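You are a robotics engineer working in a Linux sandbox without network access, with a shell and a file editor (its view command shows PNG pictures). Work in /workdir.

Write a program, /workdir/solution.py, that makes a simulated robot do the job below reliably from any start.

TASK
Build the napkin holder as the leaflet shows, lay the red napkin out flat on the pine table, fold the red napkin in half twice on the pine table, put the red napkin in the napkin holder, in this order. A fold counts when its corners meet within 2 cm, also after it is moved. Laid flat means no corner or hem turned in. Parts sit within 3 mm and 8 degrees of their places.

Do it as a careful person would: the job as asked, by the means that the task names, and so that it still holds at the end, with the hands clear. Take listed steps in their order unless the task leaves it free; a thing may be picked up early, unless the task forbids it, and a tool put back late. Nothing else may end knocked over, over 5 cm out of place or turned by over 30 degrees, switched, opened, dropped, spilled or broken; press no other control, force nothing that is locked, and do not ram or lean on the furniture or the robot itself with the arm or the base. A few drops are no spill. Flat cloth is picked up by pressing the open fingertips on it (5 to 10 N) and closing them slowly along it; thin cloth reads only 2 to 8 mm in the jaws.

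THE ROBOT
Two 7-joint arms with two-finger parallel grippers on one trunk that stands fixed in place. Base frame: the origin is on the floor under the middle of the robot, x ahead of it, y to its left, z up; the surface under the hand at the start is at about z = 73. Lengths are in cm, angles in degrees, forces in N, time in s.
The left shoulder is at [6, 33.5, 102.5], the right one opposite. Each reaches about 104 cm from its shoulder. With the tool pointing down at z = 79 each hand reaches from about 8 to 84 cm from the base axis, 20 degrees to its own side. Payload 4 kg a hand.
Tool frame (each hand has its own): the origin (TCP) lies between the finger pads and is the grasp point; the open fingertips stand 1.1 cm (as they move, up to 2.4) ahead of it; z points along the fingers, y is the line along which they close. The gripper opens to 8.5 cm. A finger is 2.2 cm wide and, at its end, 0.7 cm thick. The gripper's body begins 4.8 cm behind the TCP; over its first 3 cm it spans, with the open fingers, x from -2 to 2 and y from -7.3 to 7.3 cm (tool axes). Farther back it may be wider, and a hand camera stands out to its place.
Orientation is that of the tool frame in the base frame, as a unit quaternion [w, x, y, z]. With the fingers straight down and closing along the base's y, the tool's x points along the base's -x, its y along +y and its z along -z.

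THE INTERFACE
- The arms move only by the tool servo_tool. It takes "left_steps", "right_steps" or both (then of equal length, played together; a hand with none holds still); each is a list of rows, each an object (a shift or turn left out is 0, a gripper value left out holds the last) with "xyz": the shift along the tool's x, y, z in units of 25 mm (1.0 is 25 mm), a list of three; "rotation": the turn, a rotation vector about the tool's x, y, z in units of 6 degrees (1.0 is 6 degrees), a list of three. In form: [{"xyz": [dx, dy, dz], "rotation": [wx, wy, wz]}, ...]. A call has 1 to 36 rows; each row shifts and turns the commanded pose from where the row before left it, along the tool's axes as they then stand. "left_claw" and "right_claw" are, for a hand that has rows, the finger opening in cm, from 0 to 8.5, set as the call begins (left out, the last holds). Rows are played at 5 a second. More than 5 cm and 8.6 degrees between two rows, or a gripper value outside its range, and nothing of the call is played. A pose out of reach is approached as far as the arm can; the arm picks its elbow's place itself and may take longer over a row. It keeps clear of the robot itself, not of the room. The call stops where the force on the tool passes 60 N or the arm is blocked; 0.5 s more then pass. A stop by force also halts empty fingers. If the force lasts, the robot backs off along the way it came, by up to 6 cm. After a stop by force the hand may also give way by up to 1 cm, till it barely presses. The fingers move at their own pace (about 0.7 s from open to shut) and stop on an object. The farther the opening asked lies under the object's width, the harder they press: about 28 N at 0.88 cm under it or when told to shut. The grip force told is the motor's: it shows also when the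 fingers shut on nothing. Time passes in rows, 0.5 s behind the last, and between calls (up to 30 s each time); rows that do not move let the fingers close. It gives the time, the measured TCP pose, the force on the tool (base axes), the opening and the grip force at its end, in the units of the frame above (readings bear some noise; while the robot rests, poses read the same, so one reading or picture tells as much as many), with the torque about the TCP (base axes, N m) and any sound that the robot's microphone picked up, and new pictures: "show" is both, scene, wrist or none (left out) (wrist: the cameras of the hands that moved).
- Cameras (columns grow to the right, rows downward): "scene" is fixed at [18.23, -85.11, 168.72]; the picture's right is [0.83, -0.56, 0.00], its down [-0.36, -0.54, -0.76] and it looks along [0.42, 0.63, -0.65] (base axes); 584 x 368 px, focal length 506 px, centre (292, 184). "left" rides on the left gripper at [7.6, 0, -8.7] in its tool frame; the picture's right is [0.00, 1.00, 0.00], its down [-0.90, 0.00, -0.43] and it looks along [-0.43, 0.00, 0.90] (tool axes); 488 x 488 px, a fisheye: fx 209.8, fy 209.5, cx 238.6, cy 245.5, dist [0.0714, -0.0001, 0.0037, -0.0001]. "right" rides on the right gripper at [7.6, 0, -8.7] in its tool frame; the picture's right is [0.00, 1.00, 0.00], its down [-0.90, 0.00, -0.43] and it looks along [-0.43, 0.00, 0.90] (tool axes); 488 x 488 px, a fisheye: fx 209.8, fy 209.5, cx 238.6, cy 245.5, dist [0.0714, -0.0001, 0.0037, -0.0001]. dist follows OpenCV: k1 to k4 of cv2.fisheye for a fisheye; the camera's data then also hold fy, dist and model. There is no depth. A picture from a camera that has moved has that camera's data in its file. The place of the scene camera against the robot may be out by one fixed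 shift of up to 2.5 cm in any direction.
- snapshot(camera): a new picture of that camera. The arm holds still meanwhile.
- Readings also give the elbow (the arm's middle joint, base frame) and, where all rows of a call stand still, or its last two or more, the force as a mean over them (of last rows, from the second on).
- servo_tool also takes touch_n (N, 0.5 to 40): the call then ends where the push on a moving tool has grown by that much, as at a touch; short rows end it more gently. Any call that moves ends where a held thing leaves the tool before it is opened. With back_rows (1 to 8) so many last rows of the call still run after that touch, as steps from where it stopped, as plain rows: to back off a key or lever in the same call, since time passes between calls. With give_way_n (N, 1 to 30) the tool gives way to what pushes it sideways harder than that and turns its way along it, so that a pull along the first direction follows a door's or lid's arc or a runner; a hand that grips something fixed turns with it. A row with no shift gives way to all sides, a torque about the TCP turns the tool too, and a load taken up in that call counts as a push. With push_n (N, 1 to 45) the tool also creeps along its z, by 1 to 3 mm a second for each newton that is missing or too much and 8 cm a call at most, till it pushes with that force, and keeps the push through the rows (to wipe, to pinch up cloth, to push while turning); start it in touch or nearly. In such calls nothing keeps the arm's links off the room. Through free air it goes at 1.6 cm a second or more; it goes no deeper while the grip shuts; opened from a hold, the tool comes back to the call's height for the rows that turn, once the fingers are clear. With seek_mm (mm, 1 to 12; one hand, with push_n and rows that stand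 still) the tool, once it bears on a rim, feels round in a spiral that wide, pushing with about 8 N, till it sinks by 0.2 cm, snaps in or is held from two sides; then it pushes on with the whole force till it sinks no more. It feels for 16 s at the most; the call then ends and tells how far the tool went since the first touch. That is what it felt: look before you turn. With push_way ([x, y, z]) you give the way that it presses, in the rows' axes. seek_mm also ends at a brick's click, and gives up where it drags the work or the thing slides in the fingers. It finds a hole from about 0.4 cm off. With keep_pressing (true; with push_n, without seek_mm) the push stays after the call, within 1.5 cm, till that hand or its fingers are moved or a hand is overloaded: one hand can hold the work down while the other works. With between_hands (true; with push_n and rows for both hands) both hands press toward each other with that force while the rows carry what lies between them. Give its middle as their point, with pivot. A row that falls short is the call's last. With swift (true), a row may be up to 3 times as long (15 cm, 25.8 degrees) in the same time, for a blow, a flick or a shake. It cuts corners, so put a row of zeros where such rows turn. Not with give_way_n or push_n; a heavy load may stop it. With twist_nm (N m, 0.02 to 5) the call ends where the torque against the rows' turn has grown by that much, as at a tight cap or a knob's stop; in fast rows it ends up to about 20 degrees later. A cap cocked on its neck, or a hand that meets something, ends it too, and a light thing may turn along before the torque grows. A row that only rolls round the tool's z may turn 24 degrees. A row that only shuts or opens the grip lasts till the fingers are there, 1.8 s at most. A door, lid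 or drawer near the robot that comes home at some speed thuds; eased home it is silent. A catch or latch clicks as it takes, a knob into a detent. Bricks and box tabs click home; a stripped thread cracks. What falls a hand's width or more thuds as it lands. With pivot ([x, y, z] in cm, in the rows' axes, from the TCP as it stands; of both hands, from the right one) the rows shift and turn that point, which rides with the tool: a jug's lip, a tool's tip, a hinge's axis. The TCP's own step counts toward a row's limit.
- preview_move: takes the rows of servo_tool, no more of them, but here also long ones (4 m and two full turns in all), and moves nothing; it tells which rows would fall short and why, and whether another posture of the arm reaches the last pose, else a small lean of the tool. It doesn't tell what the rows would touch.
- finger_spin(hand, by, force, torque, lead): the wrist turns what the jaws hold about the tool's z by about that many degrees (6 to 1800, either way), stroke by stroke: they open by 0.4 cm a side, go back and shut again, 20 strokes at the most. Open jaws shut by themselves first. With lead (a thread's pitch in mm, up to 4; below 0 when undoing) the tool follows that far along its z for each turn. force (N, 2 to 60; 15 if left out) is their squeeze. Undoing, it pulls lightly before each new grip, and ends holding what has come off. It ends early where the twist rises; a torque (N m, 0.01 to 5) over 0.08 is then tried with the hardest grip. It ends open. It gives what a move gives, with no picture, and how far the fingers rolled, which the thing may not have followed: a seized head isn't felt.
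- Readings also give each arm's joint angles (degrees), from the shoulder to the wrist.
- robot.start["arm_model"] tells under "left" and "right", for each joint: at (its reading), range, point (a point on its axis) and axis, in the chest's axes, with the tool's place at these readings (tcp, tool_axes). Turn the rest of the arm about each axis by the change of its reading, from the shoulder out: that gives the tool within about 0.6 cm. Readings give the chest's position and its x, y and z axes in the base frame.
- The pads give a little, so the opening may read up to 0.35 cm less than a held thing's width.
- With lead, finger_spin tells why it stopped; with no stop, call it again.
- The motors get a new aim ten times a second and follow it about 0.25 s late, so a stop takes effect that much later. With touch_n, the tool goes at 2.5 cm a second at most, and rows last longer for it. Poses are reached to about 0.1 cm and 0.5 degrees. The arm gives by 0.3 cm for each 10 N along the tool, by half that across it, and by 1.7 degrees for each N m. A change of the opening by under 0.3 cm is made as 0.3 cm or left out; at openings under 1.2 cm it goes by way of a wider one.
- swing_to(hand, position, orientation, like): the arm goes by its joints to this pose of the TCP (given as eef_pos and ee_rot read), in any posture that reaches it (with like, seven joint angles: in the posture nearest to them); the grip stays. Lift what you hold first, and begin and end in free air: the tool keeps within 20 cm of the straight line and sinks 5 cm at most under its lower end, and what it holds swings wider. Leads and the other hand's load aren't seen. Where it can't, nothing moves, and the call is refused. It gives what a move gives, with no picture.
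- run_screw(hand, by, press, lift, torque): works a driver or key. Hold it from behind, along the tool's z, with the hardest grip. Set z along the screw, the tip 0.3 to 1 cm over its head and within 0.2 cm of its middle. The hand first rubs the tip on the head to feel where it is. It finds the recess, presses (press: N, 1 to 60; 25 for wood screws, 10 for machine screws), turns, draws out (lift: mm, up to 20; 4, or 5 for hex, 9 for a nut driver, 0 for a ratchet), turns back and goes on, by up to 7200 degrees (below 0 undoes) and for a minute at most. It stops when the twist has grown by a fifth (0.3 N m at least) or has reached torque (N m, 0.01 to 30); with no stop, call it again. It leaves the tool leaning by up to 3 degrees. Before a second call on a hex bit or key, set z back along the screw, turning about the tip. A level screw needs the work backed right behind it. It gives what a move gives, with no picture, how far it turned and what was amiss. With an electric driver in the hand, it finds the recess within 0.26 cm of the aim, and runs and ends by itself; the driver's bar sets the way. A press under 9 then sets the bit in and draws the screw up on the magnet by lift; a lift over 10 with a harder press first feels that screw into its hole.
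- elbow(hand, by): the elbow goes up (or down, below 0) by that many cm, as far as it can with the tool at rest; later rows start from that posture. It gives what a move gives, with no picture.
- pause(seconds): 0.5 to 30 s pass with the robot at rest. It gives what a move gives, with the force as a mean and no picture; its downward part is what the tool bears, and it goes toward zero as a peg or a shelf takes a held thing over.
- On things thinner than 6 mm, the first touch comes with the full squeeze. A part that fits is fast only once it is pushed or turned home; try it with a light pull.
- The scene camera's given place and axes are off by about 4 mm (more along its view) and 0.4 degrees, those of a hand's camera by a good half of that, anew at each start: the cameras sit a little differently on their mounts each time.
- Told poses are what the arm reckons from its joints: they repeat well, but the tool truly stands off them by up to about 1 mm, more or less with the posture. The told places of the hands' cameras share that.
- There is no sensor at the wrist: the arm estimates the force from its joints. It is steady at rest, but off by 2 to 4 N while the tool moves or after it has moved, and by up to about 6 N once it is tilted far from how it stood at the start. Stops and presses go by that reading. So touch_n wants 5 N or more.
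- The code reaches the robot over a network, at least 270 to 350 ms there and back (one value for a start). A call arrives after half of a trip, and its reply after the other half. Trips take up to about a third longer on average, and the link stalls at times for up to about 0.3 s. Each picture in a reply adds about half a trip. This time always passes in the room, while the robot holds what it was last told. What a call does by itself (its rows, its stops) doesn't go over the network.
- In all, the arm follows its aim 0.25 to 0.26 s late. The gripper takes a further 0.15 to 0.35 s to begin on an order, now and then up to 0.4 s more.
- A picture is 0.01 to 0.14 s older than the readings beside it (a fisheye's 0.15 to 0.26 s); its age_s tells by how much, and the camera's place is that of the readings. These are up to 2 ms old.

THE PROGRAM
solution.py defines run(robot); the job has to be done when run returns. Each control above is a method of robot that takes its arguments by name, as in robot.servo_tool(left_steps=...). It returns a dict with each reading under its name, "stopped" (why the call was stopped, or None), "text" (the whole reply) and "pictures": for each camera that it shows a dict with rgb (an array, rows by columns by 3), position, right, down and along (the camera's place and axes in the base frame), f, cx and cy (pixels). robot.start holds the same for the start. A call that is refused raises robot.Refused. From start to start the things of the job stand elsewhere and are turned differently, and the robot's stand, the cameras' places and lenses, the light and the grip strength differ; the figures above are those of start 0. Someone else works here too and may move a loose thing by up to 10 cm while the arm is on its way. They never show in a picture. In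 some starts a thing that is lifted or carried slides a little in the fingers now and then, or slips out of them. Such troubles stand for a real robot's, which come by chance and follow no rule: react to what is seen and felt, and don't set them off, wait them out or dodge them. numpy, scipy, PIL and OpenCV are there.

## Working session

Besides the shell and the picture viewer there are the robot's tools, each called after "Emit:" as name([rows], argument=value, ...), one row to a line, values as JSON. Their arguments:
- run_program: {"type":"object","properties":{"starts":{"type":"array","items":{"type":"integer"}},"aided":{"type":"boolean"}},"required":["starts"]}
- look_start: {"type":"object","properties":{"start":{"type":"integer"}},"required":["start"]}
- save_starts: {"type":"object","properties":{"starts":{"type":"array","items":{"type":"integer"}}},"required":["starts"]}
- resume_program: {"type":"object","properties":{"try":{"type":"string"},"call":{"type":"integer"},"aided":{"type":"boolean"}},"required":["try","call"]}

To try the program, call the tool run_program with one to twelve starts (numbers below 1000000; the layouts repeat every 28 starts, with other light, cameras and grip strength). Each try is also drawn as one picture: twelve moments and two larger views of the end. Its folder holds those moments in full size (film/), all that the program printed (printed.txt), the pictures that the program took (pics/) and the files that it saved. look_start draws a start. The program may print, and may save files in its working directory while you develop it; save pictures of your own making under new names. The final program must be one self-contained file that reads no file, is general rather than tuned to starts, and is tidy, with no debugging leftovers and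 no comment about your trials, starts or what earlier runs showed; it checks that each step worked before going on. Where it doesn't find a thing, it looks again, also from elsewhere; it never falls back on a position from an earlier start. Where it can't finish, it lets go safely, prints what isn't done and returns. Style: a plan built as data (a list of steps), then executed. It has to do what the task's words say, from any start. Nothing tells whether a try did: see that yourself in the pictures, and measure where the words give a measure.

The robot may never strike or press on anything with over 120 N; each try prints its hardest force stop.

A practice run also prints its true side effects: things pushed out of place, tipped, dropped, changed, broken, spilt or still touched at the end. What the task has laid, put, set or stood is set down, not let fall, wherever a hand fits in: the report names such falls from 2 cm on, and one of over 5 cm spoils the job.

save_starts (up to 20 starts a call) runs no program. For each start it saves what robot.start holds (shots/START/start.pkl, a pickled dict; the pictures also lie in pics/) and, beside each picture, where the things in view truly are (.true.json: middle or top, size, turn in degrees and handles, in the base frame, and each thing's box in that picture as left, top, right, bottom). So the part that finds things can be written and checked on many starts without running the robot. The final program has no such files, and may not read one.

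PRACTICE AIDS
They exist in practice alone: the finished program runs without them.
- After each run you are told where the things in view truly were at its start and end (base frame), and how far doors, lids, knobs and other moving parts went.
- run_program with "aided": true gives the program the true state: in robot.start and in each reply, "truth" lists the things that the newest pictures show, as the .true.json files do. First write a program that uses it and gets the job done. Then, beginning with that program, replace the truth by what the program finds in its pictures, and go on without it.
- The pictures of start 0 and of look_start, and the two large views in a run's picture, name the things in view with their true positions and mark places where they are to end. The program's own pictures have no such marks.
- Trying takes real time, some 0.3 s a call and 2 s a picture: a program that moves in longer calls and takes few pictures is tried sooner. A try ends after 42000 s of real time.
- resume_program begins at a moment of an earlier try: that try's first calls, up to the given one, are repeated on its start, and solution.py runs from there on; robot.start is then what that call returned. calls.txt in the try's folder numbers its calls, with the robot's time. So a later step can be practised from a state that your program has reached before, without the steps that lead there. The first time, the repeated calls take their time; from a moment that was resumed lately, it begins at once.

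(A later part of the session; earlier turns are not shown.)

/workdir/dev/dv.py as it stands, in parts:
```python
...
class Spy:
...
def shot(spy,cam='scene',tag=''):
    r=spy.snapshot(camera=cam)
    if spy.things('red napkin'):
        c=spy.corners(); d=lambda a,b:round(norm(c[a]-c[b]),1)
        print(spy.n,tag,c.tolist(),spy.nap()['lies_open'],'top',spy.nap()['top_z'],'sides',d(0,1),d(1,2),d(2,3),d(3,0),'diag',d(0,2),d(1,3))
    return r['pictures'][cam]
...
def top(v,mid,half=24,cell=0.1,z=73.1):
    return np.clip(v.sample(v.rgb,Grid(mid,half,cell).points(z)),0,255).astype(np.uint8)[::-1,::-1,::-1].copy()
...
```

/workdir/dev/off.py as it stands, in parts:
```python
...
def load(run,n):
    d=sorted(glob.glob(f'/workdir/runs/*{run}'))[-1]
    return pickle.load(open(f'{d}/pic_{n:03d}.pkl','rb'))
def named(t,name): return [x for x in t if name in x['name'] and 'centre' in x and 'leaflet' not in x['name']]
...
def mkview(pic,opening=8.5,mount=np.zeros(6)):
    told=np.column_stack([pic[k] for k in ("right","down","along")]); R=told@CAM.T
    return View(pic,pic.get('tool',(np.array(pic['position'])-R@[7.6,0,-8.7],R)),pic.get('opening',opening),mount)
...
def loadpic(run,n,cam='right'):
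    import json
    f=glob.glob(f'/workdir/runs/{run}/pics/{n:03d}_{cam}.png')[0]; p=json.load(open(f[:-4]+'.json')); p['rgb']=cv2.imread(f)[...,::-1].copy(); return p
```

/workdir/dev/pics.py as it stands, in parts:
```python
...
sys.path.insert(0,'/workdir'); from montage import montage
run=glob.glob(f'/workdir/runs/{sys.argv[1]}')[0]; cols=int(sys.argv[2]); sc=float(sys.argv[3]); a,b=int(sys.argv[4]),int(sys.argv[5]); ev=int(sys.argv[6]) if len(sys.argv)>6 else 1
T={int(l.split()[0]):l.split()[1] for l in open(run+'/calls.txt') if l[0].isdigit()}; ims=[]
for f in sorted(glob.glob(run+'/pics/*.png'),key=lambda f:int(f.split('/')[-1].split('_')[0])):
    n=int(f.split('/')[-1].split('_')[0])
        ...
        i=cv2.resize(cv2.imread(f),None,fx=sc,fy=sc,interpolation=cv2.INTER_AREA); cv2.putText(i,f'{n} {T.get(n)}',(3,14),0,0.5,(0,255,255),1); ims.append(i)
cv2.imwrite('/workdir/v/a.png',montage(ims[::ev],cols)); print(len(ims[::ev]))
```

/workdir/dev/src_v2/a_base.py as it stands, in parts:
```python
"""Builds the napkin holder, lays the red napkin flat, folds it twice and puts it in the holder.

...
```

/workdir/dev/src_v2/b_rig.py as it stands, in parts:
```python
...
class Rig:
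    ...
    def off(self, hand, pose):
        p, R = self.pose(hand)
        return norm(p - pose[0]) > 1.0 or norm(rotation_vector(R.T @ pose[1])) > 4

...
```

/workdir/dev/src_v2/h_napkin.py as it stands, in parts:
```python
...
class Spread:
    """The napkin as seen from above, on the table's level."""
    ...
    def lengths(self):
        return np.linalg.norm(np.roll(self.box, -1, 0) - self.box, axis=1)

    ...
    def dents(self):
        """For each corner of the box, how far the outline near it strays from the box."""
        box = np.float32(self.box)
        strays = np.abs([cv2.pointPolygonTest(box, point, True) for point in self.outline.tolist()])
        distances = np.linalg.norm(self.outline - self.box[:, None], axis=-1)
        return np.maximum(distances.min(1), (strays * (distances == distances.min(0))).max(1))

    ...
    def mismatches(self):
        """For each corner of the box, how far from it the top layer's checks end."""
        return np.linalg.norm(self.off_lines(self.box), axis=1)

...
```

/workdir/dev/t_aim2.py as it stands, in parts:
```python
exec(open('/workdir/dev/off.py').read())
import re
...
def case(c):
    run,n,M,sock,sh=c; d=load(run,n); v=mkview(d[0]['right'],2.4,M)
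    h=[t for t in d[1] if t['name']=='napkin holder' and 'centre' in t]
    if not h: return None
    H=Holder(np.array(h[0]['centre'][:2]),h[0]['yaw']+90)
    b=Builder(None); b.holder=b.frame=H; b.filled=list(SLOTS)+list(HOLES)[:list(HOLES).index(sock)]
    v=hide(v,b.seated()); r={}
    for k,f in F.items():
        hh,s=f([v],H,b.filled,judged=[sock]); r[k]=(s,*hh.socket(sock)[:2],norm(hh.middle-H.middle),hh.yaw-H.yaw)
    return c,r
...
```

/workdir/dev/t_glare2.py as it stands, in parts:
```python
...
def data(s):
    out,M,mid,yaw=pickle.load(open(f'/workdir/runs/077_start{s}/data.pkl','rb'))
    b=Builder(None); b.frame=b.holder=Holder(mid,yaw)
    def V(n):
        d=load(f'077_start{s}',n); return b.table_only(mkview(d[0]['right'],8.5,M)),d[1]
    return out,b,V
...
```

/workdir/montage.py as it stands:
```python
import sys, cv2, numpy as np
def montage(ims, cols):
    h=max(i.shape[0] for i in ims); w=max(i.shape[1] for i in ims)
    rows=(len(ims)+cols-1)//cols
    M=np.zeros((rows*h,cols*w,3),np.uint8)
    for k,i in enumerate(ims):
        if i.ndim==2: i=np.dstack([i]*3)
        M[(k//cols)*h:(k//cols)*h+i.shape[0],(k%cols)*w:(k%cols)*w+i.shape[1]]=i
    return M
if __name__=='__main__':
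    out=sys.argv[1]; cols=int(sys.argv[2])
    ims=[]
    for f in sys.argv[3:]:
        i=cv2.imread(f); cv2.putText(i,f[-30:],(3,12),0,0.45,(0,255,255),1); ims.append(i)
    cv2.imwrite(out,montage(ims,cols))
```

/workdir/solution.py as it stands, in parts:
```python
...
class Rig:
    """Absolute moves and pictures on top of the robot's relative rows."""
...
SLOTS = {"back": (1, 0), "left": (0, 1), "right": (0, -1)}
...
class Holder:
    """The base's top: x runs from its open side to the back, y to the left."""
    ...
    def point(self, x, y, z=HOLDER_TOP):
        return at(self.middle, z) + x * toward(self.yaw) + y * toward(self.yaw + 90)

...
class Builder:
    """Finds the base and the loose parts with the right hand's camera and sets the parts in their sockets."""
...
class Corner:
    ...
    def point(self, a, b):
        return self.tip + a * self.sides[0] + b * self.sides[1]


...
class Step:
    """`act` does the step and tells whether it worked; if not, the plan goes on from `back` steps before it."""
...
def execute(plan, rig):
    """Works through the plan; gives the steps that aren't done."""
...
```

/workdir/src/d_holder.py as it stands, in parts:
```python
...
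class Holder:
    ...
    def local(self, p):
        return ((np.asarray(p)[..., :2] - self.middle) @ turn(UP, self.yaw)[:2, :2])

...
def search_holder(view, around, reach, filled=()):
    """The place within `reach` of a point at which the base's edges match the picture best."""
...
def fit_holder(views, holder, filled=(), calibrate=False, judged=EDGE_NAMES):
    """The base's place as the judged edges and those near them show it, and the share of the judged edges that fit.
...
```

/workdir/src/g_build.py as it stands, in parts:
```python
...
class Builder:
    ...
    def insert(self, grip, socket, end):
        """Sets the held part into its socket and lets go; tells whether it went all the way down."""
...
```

```bash
cd /workdir && cat > dev/pics2.py <<'EOF'
# pics2.py RUN cols scale a-b a-b ...
import sys,glob,cv2
sys.path.insert(0,'/workdir'); from montage import montage
run=glob.glob(f'/workdir/runs/{sys.argv[1]}')[0]; cols=int(sys.argv[2]); sc=float(sys.argv[3]); R=[[int(x) for x in a.split('-')] for a in sys.argv[4:]]; ims=[]
for f in sorted(glob.glob(run+'/pics/*.png'),key=lambda f:int(f.split('/')[-1].split('_')[0])):
    n=int(f.split('/')[-1].split('_')[0])
    if any(r[0]<=n<=r[-1] for r in R):
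        i=cv2.resize(cv2.imread(f)[20:400,30:450],None,fx=sc,fy=sc,interpolation=cv2.INTER_AREA); cv2.putText(i,f.split('/')[-1][:-4],(3,14),0,0.5,(0,255,255),1); ims.append(i)
cv2.imwrite('/workdir/v/a.png',montage(ims,cols)); print(len(ims))
EOF
python dev/pics2.py 076_start1140 7 0.55 520-540 701-722 802-824 861-883
```

```text
18
```

View /workdir/v/a.png

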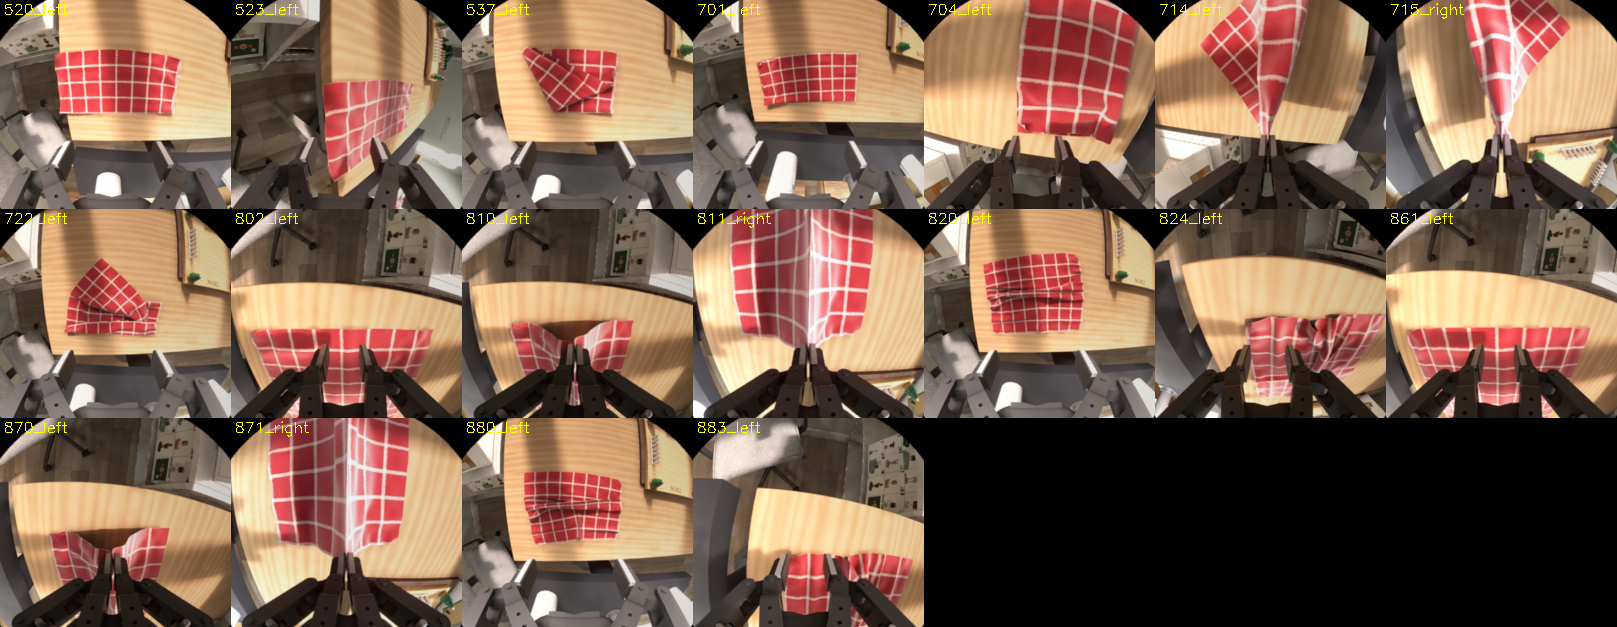

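```bash
cd /workdir && python dev/pics2.py 076_start1142 12 0.32 300-790
```

```text
95
```

View /workdir/v/a.png

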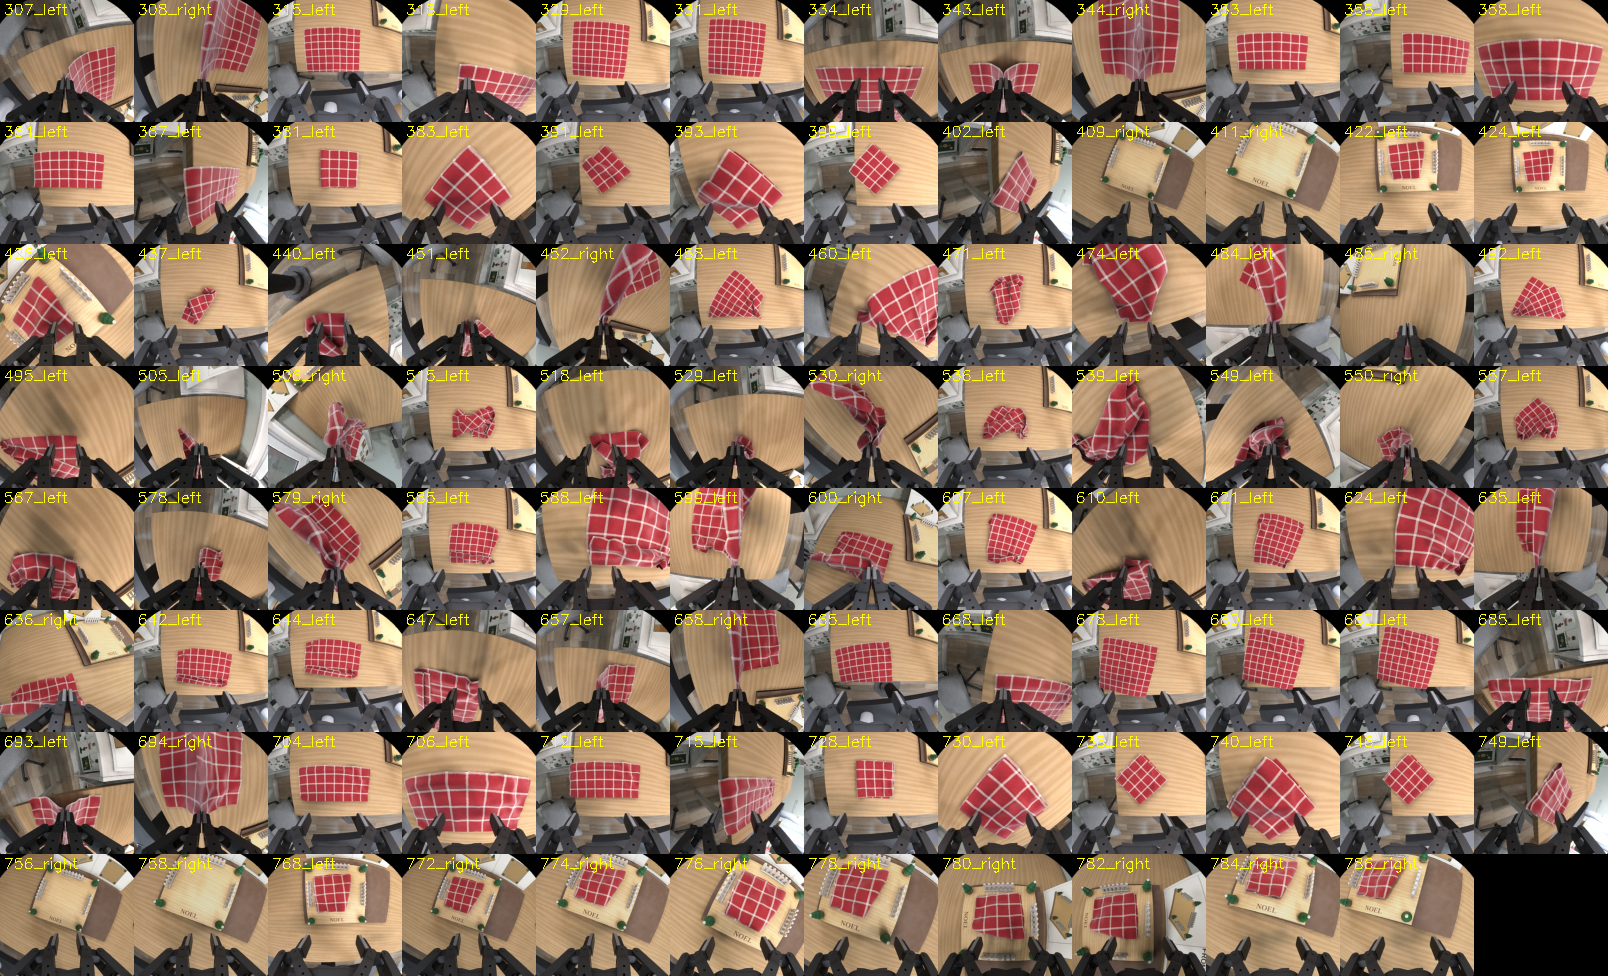

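```bash
cd /workdir && cmp solution.py dev/final_v2.py && cat src/h_napkin.py
```

```text
# ---------------------------------------------------------------- seeing the napkin

CLOTH_Z = TABLE_Z + 0.15
CHECK = 3.9
SIDE = 8 * CHECK
TABLE_EDGE, TABLE_END = -42.0, 58.7


def across(v):
    """The level vector a quarter turn to the left."""
    return np.array([-v[1], v[0]])


def crossing(way, point, other_way, other_point):
    """Where two level lines meet."""
    return point + way * np.linalg.lstsq(np.column_stack([way, -other_way]), other_point - point, rcond=None)[0][0]


@dataclass(eq=False)
class Corner:
    """A pointed place of the napkin's outline; `sides` lead away from it, the cloth to the left of the first."""
    tip: np.ndarray
    sides: np.ndarray
    gap: float = 0.0
    plain: float = 0.0

    def point(self, a, b):
        return self.tip + a * self.sides[0] + b * self.sides[1]


class Spread:
    """The napkin as seen from above, on the table's level."""

    def __init__(self, views, middle, z=CLOTH_Z):
        self.grid, self.z = Grid(middle, 40, 0.125), z
        points = self.grid.points(z)
        nearness = np.array([(view.sample(view.clear, points) > 0.9) / np.linalg.norm(points - view.origin, axis=-1)
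                             for view in views])
        self.seen = nearness.max(0) > 0
        self.redness = np.choose(nearness.argmax(0), [view.sample(view.redness, points) for view in views]) * self.seen
        full = np.median(np.r_[self.redness[self.redness > 0.4], 1.0])
        red = cv2.morphologyEx(np.uint8(self.redness > 0.3 * full), cv2.MORPH_OPEN, disc(1))
        outlines = cv2.findContours(cv2.morphologyEx(red, cv2.MORPH_CLOSE, disc(6)), cv2.RETR_EXTERNAL,
                                    cv2.CHAIN_APPROX_NONE)[0]
        outline = max(outlines, key=cv2.contourArea, default=np.zeros((1, 1, 2), np.int32))
        self.cloth = cv2.drawContours(np.zeros(self.grid.shape, np.float32), [outline], 0, 1, -1)
        self.area = self.cloth.sum() * self.grid.cell ** 2
        self.outline = self.evenly(self.grid.xy(outline[:, 0, ::-1]))
        ground = cv2.morphologyEx(self.redness, cv2.MORPH_CLOSE, disc(5))
        self.lines = np.clip((ground - self.redness) / np.maximum(0.5 * ground, 0.2), 0, 1) * self.cloth

    @staticmethod
    def evenly(points):
        """A closed line, smoothed, as points a millimetre apart that run anticlockwise."""
        points = ndimage.gaussian_filter1d(points, 1.5, axis=0, mode="wrap")
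        if cv2.contourArea(np.float32(points), oriented=True) < 0:
            points = points[::-1]
        run = np.r_[0, np.cumsum(np.linalg.norm(np.diff(points, axis=0), axis=1))]
        return np.column_stack([np.interp(np.arange(0, run[-1] + 0.05, 0.1), run, values) for values in points.T])

    def value(self, image, xy):
        return ndimage.map_coordinates(image, np.moveaxis(self.grid.cells(xy), -1, 0), order=1, output=float)

    @property
    def middle(self):
        return self.grid.xy(np.argwhere(self.cloth).mean(0))

    @property
    def in_full_view(self):
        rim = self.outline[:, None] + np.array([toward(angle)[:2] for angle in range(0, 360, 90)])
        return self.area > 60 and self.value(self.seen, rim).min() > 0.5

    def inside(self, margin):
        """Points on the cloth at least this far from its outline."""
        return self.grid.xy(np.argwhere(cv2.erode(self.cloth, disc(int(margin / self.grid.cell))))[::5])

    @cached_property
    def points(self):
        """All pointed places of the outline, those most like a flat corner of the napkin first."""
        ahead, behind = (np.roll(self.outline, -shift, 0) - self.outline for shift in (25, -25))
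        angle = np.degrees(np.arctan2(ahead[:, 0] * behind[:, 1] - ahead[:, 1] * behind[:, 0], np.sum(ahead * behind, 1)))
        angle = ndimage.gaussian_filter1d(angle % 360, 2, mode="wrap")
        peaks = np.flatnonzero((angle == ndimage.minimum_filter1d(angle, 41, mode="wrap")) & (angle < 135))
        return sorted(map(self.corner_at, peaks), key=lambda corner: -corner.plain)

    def corner_at(self, index):
        runs = [self.outline.take(index + way * np.arange(7, 36), 0, mode="wrap") for way in (1, -1)]
        sides = np.array([unit(run[-10:].mean(0) - run[:10].mean(0)) for run in runs])
        tip = crossing(sides[0], runs[0].mean(0), sides[1], runs[1].mean(0))
        if norm(tip - self.outline[index]) > 1.5:
            return Corner(self.outline[index], sides, 1.5)
        corner = Corner(tip, sides, np.linalg.norm(self.outline - tip, axis=1).min())
        corner.plain = self.plainness(corner)
        return corner

    def plainness(self, corner):
        """From 0 to 1, how much a corner looks like one whole check that lies flat, with bare table round it."""
        steps = np.arange(-1.0, 5.6, 0.1)
        a, b = np.meshgrid(steps, steps, indexing="ij")
        xy = corner.point(a[..., None], b[..., None])
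        lines, cloth, seen = (self.value(image, xy) for image in (self.lines, self.cloth, self.seen))
        score = np.exp(-(corner.sides[0] @ corner.sides[1] / 0.4) ** 2 - (corner.gap / 1.0) ** 2) * seen.mean() ** 4
        for image in (lines, lines.T):
            ridge = ndimage.maximum_filter1d(image[:, (steps > 0.7) & (steps < 5.2)], 4, axis=0).mean(1)
            score *= np.max(np.minimum(ridge / 0.8, 1) * np.exp(-((steps - CHECK + 0.1) / 0.9) ** 4))
        inner = (np.minimum(a, b) > 0.6) & (np.maximum(a, b) < 2.8)
        outer = (np.minimum(a, b) < -0.5) & (np.maximum(a, b) < 4)
        return float(score * np.exp(-5 * lines[inner].mean()) * (1 - cloth[outer].mean()))

    @cached_property
    def box(self):
        """The corners, anticlockwise, of the four straight lines that best follow the outline."""
        box = cv2.boxPoints(cv2.minAreaRect(np.float32(self.outline))).astype(float)
        for _ in range(2):
            ways = [unit(side) for side in np.roll(box, -1, 0) - box]
            nearest = np.argmin([np.abs((self.outline - start) @ across(way)) for start, way in zip(box, ways)], 0)
            if np.bincount(nearest, minlength=4).min() < 20:
                break
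            lines = [cv2.fitLine(np.float32(self.outline[nearest == k]) * 5, cv2.DIST_HUBER, 0, 0.01, 0.01).reshape(2, 2)
                     for k in range(4)]
            box = np.array([crossing(*lines[k - 1], *lines[k]) for k in range(4)]) / 5
        return box

    @property
    def lengths(self):
        return np.linalg.norm(np.roll(self.box, -1, 0) - self.box, axis=1)

    @property
    def dents(self):
        """For each corner of the box, how far the outline near it strays from the box."""
        box = np.float32(self.box)
        strays = np.abs([cv2.pointPolygonTest(box, point, True) for point in self.outline.tolist()])
        distances = np.linalg.norm(self.outline - self.box[:, None], axis=-1)
        return np.maximum(distances.min(1), (strays * (distances == distances.min(0))).max(1))

    @cached_property
    def checks(self):
        """The two directions of the white lines, and how far along each of them a line lies."""
        sides = np.roll(self.box, -1, 0) - self.box
        rough = np.degrees(np.angle(np.sum((sides @ (1, 1j)) ** 4))) / 4
        on_lines = self.grid.xy(np.argwhere(self.lines > 0.5)[::3])

        def beat(angle):
            return np.exp(2j * np.pi * (on_lines @ toward(angle)[:2]) / CHECK).sum()

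        yaw = max(rough + np.arange(-12, 12, 0.5), key=lambda angle: abs(beat(angle)) + abs(beat(angle + 90)))
        return np.array([toward(yaw)[:2], toward(yaw + 90)[:2]]), np.angle([beat(yaw), beat(yaw + 90)]) / (2 * np.pi) * CHECK

    def off_lines(self, points):
        """How far points lie beyond the nearest line, in both directions, if the checks are all even."""
        axes, offsets = self.checks
        return wrap(points @ axes.T - offsets, CHECK)

    @cached_property
    def square(self):
        """Where the corners would be if all of the napkin lay as its visible checks do."""
        axes, cloth, middle = self.checks[0], self.grid.xy(np.argwhere(self.cloth)[::3]), []
        for along, off in zip(axes @ cloth.T, self.off_lines(cloth.mean(0))):
            middle.append(min(along.mean() - off + CHECK * np.array([0, -1, 1]),
                              key=lambda line: np.sum(np.abs(along - line) > SIDE / 2 + 0.4)))
        return (middle + SIDE / 2 * np.array([(1, 1), (-1, 1), (-1, -1), (1, -1)])) @ axes

    @property
    def pleats(self):
        """The area of the white lines that lie out of place, as at a pleat or a turned-back corner."""
        on_lines = self.grid.xy(np.argwhere(self.lines * cv2.erode(self.cloth, disc(8)) > 0.5))
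        return np.sum(np.abs(self.off_lines(on_lines)).min(1) > 0.9) * self.grid.cell ** 2

    def shortfall(self):
        """The point of the whole napkin's rim that is farthest from any cloth, and the outline's point nearest to it."""
        rim = np.concatenate(np.linspace(self.square, np.roll(self.square, -1, 0), 12, endpoint=False))
        distances = np.linalg.norm(rim[:, None] - self.outline, axis=-1)
        worst = np.argmax(distances.min(1))
        return rim[worst], self.outline[distances[worst].argmin()]

    def is_box(self, short, long, slack):
        """Whether the outline is a clean rectangle of this size."""
        return np.abs(np.sort(self.lengths) - (short, short, long, long)).max() < slack and self.dents.max() < slack

    @property
    def is_flat(self):
        return self.is_box(SIDE - 0.3, SIDE - 0.3, 1.1) and norm(np.subtract(*self.shortfall())) < 1.4

    @property
    def mismatches(self):
        """For each corner of the box, how far from it the top layer's checks end."""
        return np.linalg.norm(self.off_lines(self.box), axis=1)

    def is_halved(self, open_side):
        at_open_side = np.maximum(self.mismatches, self.dents)[np.argsort(self.box @ open_side)[2:]]
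        return self.is_box(15.2, 30.8, 2.0) and self.pleats < 0.9 and at_open_side.max() < 1.0

    @property
    def is_quartered(self):
        return self.is_box(15.2, 15.2, 1.8) and self.pleats < 0.9 and self.mismatches.max() < 1.8

    @property
    def is_folded(self):
        return self.is_box(SIDE / 2, SIDE, 4) or self.is_box(SIDE / 2, SIDE / 2, 4)

    def lies_as_in(self, view):
        """Whether another picture shows cloth just inside this outline and none just outside it."""
        ways = np.roll(self.outline, -5, 0) - np.roll(self.outline, 5, 0)
        inward = np.c_[-ways[:, 1], ways[:, 0], 0 * ways[:, 0]] / np.linalg.norm(ways, axis=1)[:, None]
        inner, outer = (np.c_[self.outline, np.full(len(ways), self.z)] + side * inward for side in (1.0, -1.3))
        seen = np.minimum(view.sample(view.clear, inner), view.sample(view.clear, outer)) > 0.9
        seen &= np.linalg.norm(inner - view.origin, axis=1) < 2.2 * (view.origin[2] - self.z)
        agree = view.sample(view.redness, inner) - view.sample(view.redness, outer) > 0.25
        dbg('lies', seen.sum(), round(agree[seen].mean(), 2))
        return np.sum(agree & seen) >= 0.45 * seen.sum()

    def hems(self):
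        """Places along the outline, as straight `Corner`s, scored by how much they look like a flat hem."""
        along, inward = np.meshgrid(np.arange(-2.5, 2.6, 0.1), np.arange(0.6, 4.8, 0.1), indexing="ij")
        for index in range(0, len(self.outline), 15):
            run = self.outline.take(index + np.arange(-20, 21), 0, mode="wrap")
            way = unit(run[-1] - run[0])
            hem = Corner(run[20], np.array([way, across(way)]))
            lines = self.value(self.lines, hem.point(along[..., None], inward[..., None]))
            rung = ndimage.maximum_filter1d(lines[:, :24], 4, axis=0).mean(1).max()
            rail = ndimage.maximum_filter1d(lines[:, 26:], 4, axis=1).mean(0).max()
            bend = np.abs((run - run.mean(0)) @ across(way)).max()
            hem.plain = rung * rail * np.exp(-5 * max(lines[:, :24].mean() - 0.15, 0) - (bend / 0.5) ** 2)
            yield hem


def table_edge(view, middle, inward, half):
    """A point on the table's edge near `middle` and the heading from there on to the table; None if no edge shows."""
    best = (12.0, None)
    us, vs = np.arange(-7, 7, 0.15), np.arange(-half, half, 0.5)
    for yaw in inward + np.arange(-6, 6.1, 0.25):
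        points = at(middle, TABLE_Z) + us[:, None, None] * toward(yaw) + vs[:, None] * toward(yaw + 90)
        sharp, soft = (ndimage.gaussian_filter1d(view.sample(view.rgb, points)[..., 0], blur, axis=0, order=1) / 0.15
                       for blur in (2, 8))
        seen = ndimage.minimum_filter1d(view.sample(view.clear, points), 9, axis=0) > 0.9
        score = np.sum((sharp - soft) * seen, 1) / np.maximum(seen.sum(1), 30)
        if score.max() > best[0]:
            best = (score.max(), (at(middle, TABLE_Z) + us[score.argmax()] * toward(yaw), yaw))
    return best[1]
```

```bash
cd /workdir && cat > dev/t_end.py <<'EOF'
exec(open('/workdir/dev/off.py').read())
RUN='076_start1142'
ns=sorted(int(f.split('/')[-1].split('_')[0]) for f in glob.glob(f'runs/{RUN}/pics/*_left.png'))
vs=[mkview(loadpic(RUN,n,'left')) for n in ns[1:4]]; H,sh=fit_holder(vs,search_holder(vs[0],(63,0),24),calibrate=True); M=vs[0].mount; print(H,sh,M.round(2))
ims=[]
for n,z in ((381,73.35),(422,76.15),(728,73.35),(768,76.15)):
    v=mkview(loadpic(RUN,n,'left'),8.5,M); s=Spread([v],v.origin[:2],z)
    h,share=fit_holder([v],search_holder(v,H.middle,8)) if z>75 else (H,0)
    print(n,'len',s.lengths.round(1),'dents',s.dents.round(1),'pleats',round(s.pleats,2),'mis',s.mismatches.round(1),'out',np.abs(h.local(s.outline)).max().round(1))
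    ims.append(top(v,s.middle,13,0.065,z))
cv2.imwrite('v/a.png',np.hstack(ims))
EOF
python dev/t_end.py; grep -h " END " runs/0[5-7]*/log.txt | wc -l
```

```text
Holder(middle=array([ 72.04956379, -11.51348345]), yaw=np.float64(-4.49723749451407)) 0.9188963210702341 [ 0.25  0.29  0.02  0.31  0.25 -0.15]
381 len [15.3 15.2 15.6 15.4] dents [0.5 0.2 0.3 0.3] pleats 0.0 mis [0.2 0.5 0.2 0.2] out 43.7
422 len [11.  16.1 15.4 14.1] dents [0.3 0.5 0.6 0.2] pleats 0.0 mis [0.9 0.6 0.3 0.6] out 8.8
728 len [15.6 15.6 15.6 15.1] dents [1.  0.5 0.2 0.3] pleats 0.0 mis [0.8 0.8 0.3 0.4] out 43.7
768 len [16.5 15.6 14.7 12. ] dents [0.6 0.9 0.2 0.3] pleats 0.0 mis [0.3 0.4 0.4 1.2] out 9.0
50
```

View /workdir/v/a.png

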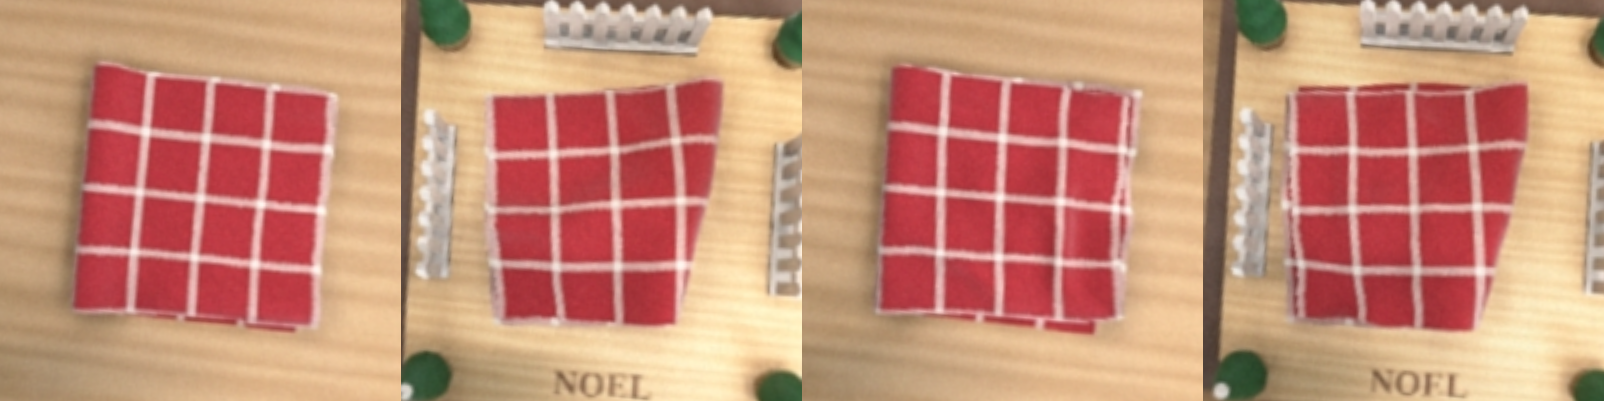

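```bash
cd /workdir && cat > dev/t_end2.py <<'EOF'
exec(open('/workdir/dev/off.py').read())
import re,os
ims=[]
for f in sorted(glob.glob('runs/0[6-7]*/log.txt')):
    run=f.split('/')[1]
    if run<'067': continue
    for l in open(f):
        if m:=re.search(r'>> END (\d+) (\S+ \S+)',l):
            try: d=load(run,int(m.group(1))); v=mkview(d[0]['left'],8.5,np.load(f'runs/{run}/mount.npy'))
            except Exception as e: continue
            s=Spread([v],v.origin[:2],76.15); t=[x for x in d[1] if x['name']=='red napkin'][0]; h=named(d[1],'napkin holder')[0]
            print(run,m.group(2),'len',np.sort(s.lengths).round(1),'dent',s.dents.max().round(1),'pl',round(s.pleats,1),'mis',s.mismatches.max().round(1),t['lies_open'],t['top_z'],h['centre'][:2])
            im=top(v,s.middle,11,0.11,76.15); cv2.putText(im,run[-4:]+' '+m.group(2),(2,12),0,0.4,(0,0,0),1); ims.append(im)
cv2.imwrite('v/a.png',montage(ims,8))
EOF
python dev/t_end2.py
```

```text
069_start1064 max 0.8 len [14.1 14.6 15.5 15.7] dent 0.8 pl 0.0 mis 1.2 0.25 77.1 [71.3, -6.4]
069_start1067 max 1.2 len [14.4 14.8 14.9 15.3] dent 0.4 pl 0.0 mis 0.9 0.26 77.5 [69.3, -5.7]
069_start1074 max 1.1 len [12.9 14.8 16.  16.3] dent 0.7 pl 0.0 mis 1.8 0.25 77.8 [69.9, -7.6]
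069_start1076 max 0.8 len [14.1 14.7 15.9 16.1] dent 0.8 pl 0.0 mis 1.8 0.25 77.8 [69.7, -11.6]
069_start1078 max 1.2 len [13.5 14.5 15.4 16. ] dent 1.1 pl 0.0 mis 1.3 0.24 78.3 [65.1, -10.8]
069_start1080 max 0.9 len [14.4 14.5 14.9 15.4] dent 0.3 pl 0.0 mis 0.9 0.26 77.2 [66.3, 1.0]
069_start1084 max 1.3 len [12.6 14.4 14.6 16. ] dent 1.2 pl 0.0 mis 1.5 0.24 78.2 [67.3, -11.9]
069_start1087 max 0.9 len [13.4 14.1 14.4 15.8] dent 0.5 pl 0.0 mis 1.7 0.24 77.8 [65.7, -10.2]
069_start1089 max 0.9 len [14.5 14.9 15.1 15.6] dent 0.3 pl 0.0 mis 0.8 0.26 77.5 [63.1, -0.9]
071_start1082 max 1.3 len [12.2 15.4 15.4 16.2] dent 0.9 pl 0.0 mis 1.5 0.23 78.1 [69.0, -10.4]
071_start1086 max 0.9 len [14.2 14.3 14.4 15.7] dent 1.0 pl 0.0 mis 1.3 0.24 77.4 [70.5, -12.5]
071_start1101 max 1.2 len [14.  14.6 15.4 15.8] dent 0.8 pl 0.0 mis 1.5 0.26 77.1 [62.8, -3.1]
071_start1102 max 1.0 len [14.6 14.8 14.8 15.1] dent 0.4 pl 0.0 mis 0.9 0.26 77.1 [70.3, -7.1]
071_start1103 max 1.6 len [13.5 14.9 15.5 15.8] dent 0.6 pl 0.0 mis 1.4 0.26 77.3 [64.0, -7.3]
071_start1104 max 0.8 len [13.7 15.  15.4 15.6] dent 0.5 pl 0.0 mis 1.9 0.25 77.6 [69.7, -11.8]
071_start1105 max 0.9 len [14.6 14.9 14.9 15.4] dent 0.4 pl 0.0 mis 0.8 0.26 77.3 [65.9, 0.5]
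071_start1106 max 1.4 len [13.8 14.7 15.6 15.8] dent 0.6 pl 0.0 mis 1.3 0.25 77.1 [65.1, -10.6]
071_start1107 max 1.3 len [14.7 14.7 14.7 15.2] dent 0.3 pl 0.0 mis 1.3 0.26 77.2 [69.7, -5.3]
071_start1108 max 1.0 len [12.7 14.7 15.3 15.4] dent 0.6 pl 0.0 mis 1.3 0.24 77.9 [66.3, 1.0]
071_start1109 max 0.9 len [14.9 15.4 15.5 15.7] dent 1.2 pl 0.0 mis 1.4 0.25 77.3 [67.3, -6.4]
071_start1111 max 0.8 len [14.7 15.3 15.3 15.5] dent 0.5 pl 0.0 mis 0.7 0.25 77.0 [66.6, -2.3]
072_start1113 max 0.9 len [14.  15.2 15.5 15.8] dent 0.5 pl 0.0 mis 1.4 0.25 77.1 [67.4, -12.7]
072_start1115 max 1.4 len [14.4 14.5 14.6 15.4] dent 0.9 pl 0.0 mis 1.1 0.25 77.6 [65.8, -10.4]
072_start1116 max 1.0 len [14.6 15.4 15.4 15.5] dent 1.4 pl 0.0 mis 1.3 0.25 77.2 [67.9, -5.0]
072_start1117 max 1.4 len [13.7 14.8 15.3 15.8] dent 1.0 pl 0.0 mis 1.6 0.26 77.1 [63.3, -1.2]
072_start1118 max 1.4 len [14.4 14.5 14.7 15.3] dent 0.7 pl 0.0 mis 1.3 0.25 77.4 [64.8, -4.5]
072_start1119 max 1.2 len [14.5 14.5 15.6 15.9] dent 0.4 pl 0.0 mis 0.7 0.25 77.7 [67.0, -10.5]
072_start1120 max 0.9 len [14.2 15.  15.1 15.3] dent 0.5 pl 0.0 mis 1.0 0.26 77.1 [70.7, -5.9]
072_start1121 max 1.1 len [14.2 14.5 15.  15.4] dent 0.3 pl 0.0 mis 1.0 0.25 77.3 [67.9, -5.5]
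072_start1122 max 0.9 len [14.4 14.8 14.8 15.4] dent 0.4 pl 0.0 mis 0.9 0.25 77.0 [66.6, -3.6]
072_start1123 max 0.5 len [14.2 14.8 14.9 15.5] dent 0.3 pl 0.0 mis 1.1 0.26 77.2 [69.5, -5.2]
072_start1124 max 0.9 len [14.8 14.9 15.3 15.3] dent 0.3 pl 0.0 mis 0.7 0.26 77.4 [65.1, -2.9]
074_start1112 max 1.3 len [13.  14.8 15.3 16.1] dent 0.8 pl 0.0 mis 1.9 0.25 77.8 [67.5, -10.2]
074_start1115 max 0.9 len [13.7 14.4 14.6 15.8] dent 1.9 pl 0.0 mis 1.4 0.24 78.3 [65.6, -10.0]
074_start1130 max 1.0 len [14.2 14.5 14.8 15.4] dent 0.5 pl 0.0 mis 1.0 0.25 77.5 [70.1, -7.2]
074_start1131 max 1.5 len [14.7 15.3 15.6 15.7] dent 1.2 pl 0.0 mis 1.3 0.25 77.3 [63.8, -7.3]
074_start1132 max 1.5 len [12.3 14.7 14.8 16.2] dent 1.1 pl 0.2 mis 0.7 0.24 78.2 [69.9, -12.3]
074_start1133 max 0.6 len [14.3 14.8 15.  15.3] dent 0.4 pl 0.0 mis 0.9 0.26 77.1 [66.4, 0.4]
074_start1135 max 1.4 len [14.3 14.7 15.2 15.7] dent 0.8 pl 0.0 mis 1.2 0.26 77.3 [69.3, -5.0]
074_start1136 max 1.1 len [14.6 14.9 15.2 15.3] dent 0.4 pl 0.0 mis 0.8 0.26 77.5 [66.5, 1.4]
074_start1138 max 0.6 len [14.2 14.7 15.1 15.3] dent 0.3 pl 0.0 mis 1.0 0.26 77.3 [69.1, -10.2]
```

View /workdir/v/a.png

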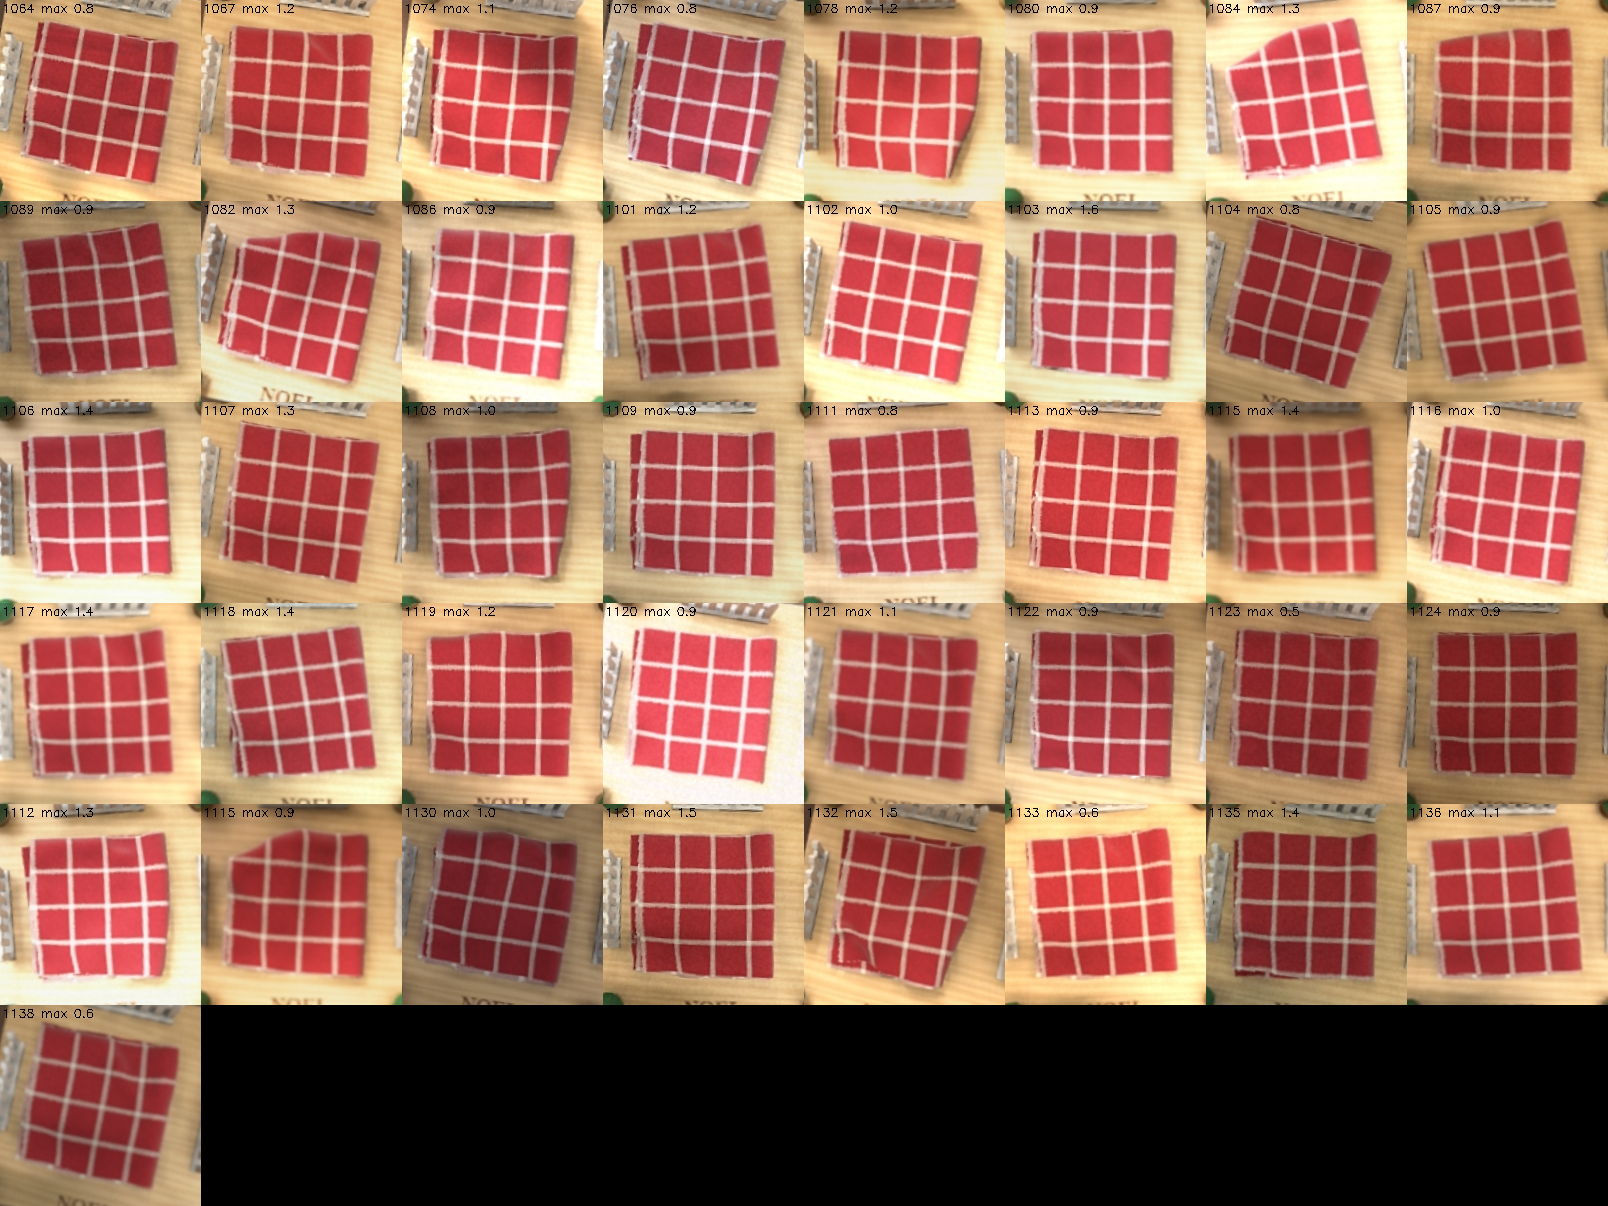

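```bash
cd /workdir && cat > dev/sol_glare3.py <<'EOF'
exec(open('/workdir/dev/off.py').read())
import os,re
S=int(re.search(r'start(\d+)',os.getcwd()).group(1))
def run(robot):
    global SPY
    SPY=spy=Spy(robot); rig=Rig(spy); b=Builder(rig)
    _,M,mid,yaw=pickle.load(open(f'/workdir/runs/077_start{S}/data.pkl','rb')); b.frame=b.holder=Holder(mid,yaw); rig.mounts['right']=M
    b.lost_at=b.holder.point(-4,-4)
    print(execute([Step(s,partial(b.fill,s),tries=1) for s in SLOTS],rig))
EOF
cp dev/sol_glare3.py solution.py; python -c "
import pickle
for s in (1145,1106): print(pickle.load(open(f'runs/077_start{s}/data.pkl','rb'))[0][7])"
```

```text
('close', 43)
('close', 43)
```

Emit:
resume_program(try="077_start1145", call=63, aided=true)

```text
start 1145: the program ran to its end; ended at 666 s after 266 calls; force stops 0; side effects: none; picture: runs/080_start1145/film.png
truly, at the start (base frame, cm): napkin holder middle [63.3, -0.6, 75.0], turned -87.0 degrees; long picket fence middle [73.6, -23.9, 76.3], turned 28.0 degrees; long picket fence middle [60.3, -22.9, 76.3], turned 100.0 degrees; long picket fence middle [66.5, -23.2, 76.3], turned -87.0 degrees; turned green tree middle [70.1, -38.4, 74.3], turned -170.0 degrees; turned green tree middle [61.2, -36.3, 76.2], turned 165.0 degrees; turned green tree middle [54.5, -19.2, 77.4], turned -30.0 degrees; turned green tree middle [45.9, -25.3, 76.2], turned 12.0 degrees; red napkin middle [67.9, 32.5, 74.5], its own corners [[70.3, 36.4, 73.1], [75.3, 29.3, 73.4], [72.6, 20.1, 73.1], [56.8, 39.3, 73.1]], 34% lying open; pine table top [61.2, -22.0, 73.0], turned -87.0 degrees; napkin holder top [63.3, -0.6, 75.8], turned -87.0 degrees; brown project board middle [63.7, -8.8, 73.6],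 turned -87.0 degrees
truly, at the end (base frame, cm): napkin holder middle [63.4, -1.3, 75.0], turned -87.0 degrees; long picket fence middle [63.9, -12.5, 77.1], turned -177.0 degrees; long picket fence middle [62.9, 9.9, 77.1], turned 3.0 degrees; long picket fence middle [74.6, -0.9, 77.1], turned 93.0 degrees; turned green tree middle [70.1, -38.4, 74.3], turned -170.0 degrees; turned green tree middle [61.2, -36.3, 76.2], turned 165.0 degrees; turned green tree middle [54.5, -19.2, 77.4], turned -30.0 degrees; turned green tree middle [45.9, -25.3, 76.2], turned 12.0 degrees; red napkin middle [67.9, 32.5, 74.5], its own corners [[70.3, 36.4, 73.1], [75.3, 29.3, 73.4], [72.6, 20.1, 73.1], [56.8, 39.3, 73.1]], 34% lying open; pine table top [61.2, -22.0, 73.0], turned -87.0 degrees; napkin holder top [63.4, -1.3, 75.8], turned -87.0 degrees; brown project board middle [63.7, -8.8, 73.6], turned -87.0 degrees; napkin holder leaflet middle [91.2, -16.5, 86.3], turned -88.0 degrees
[]
```

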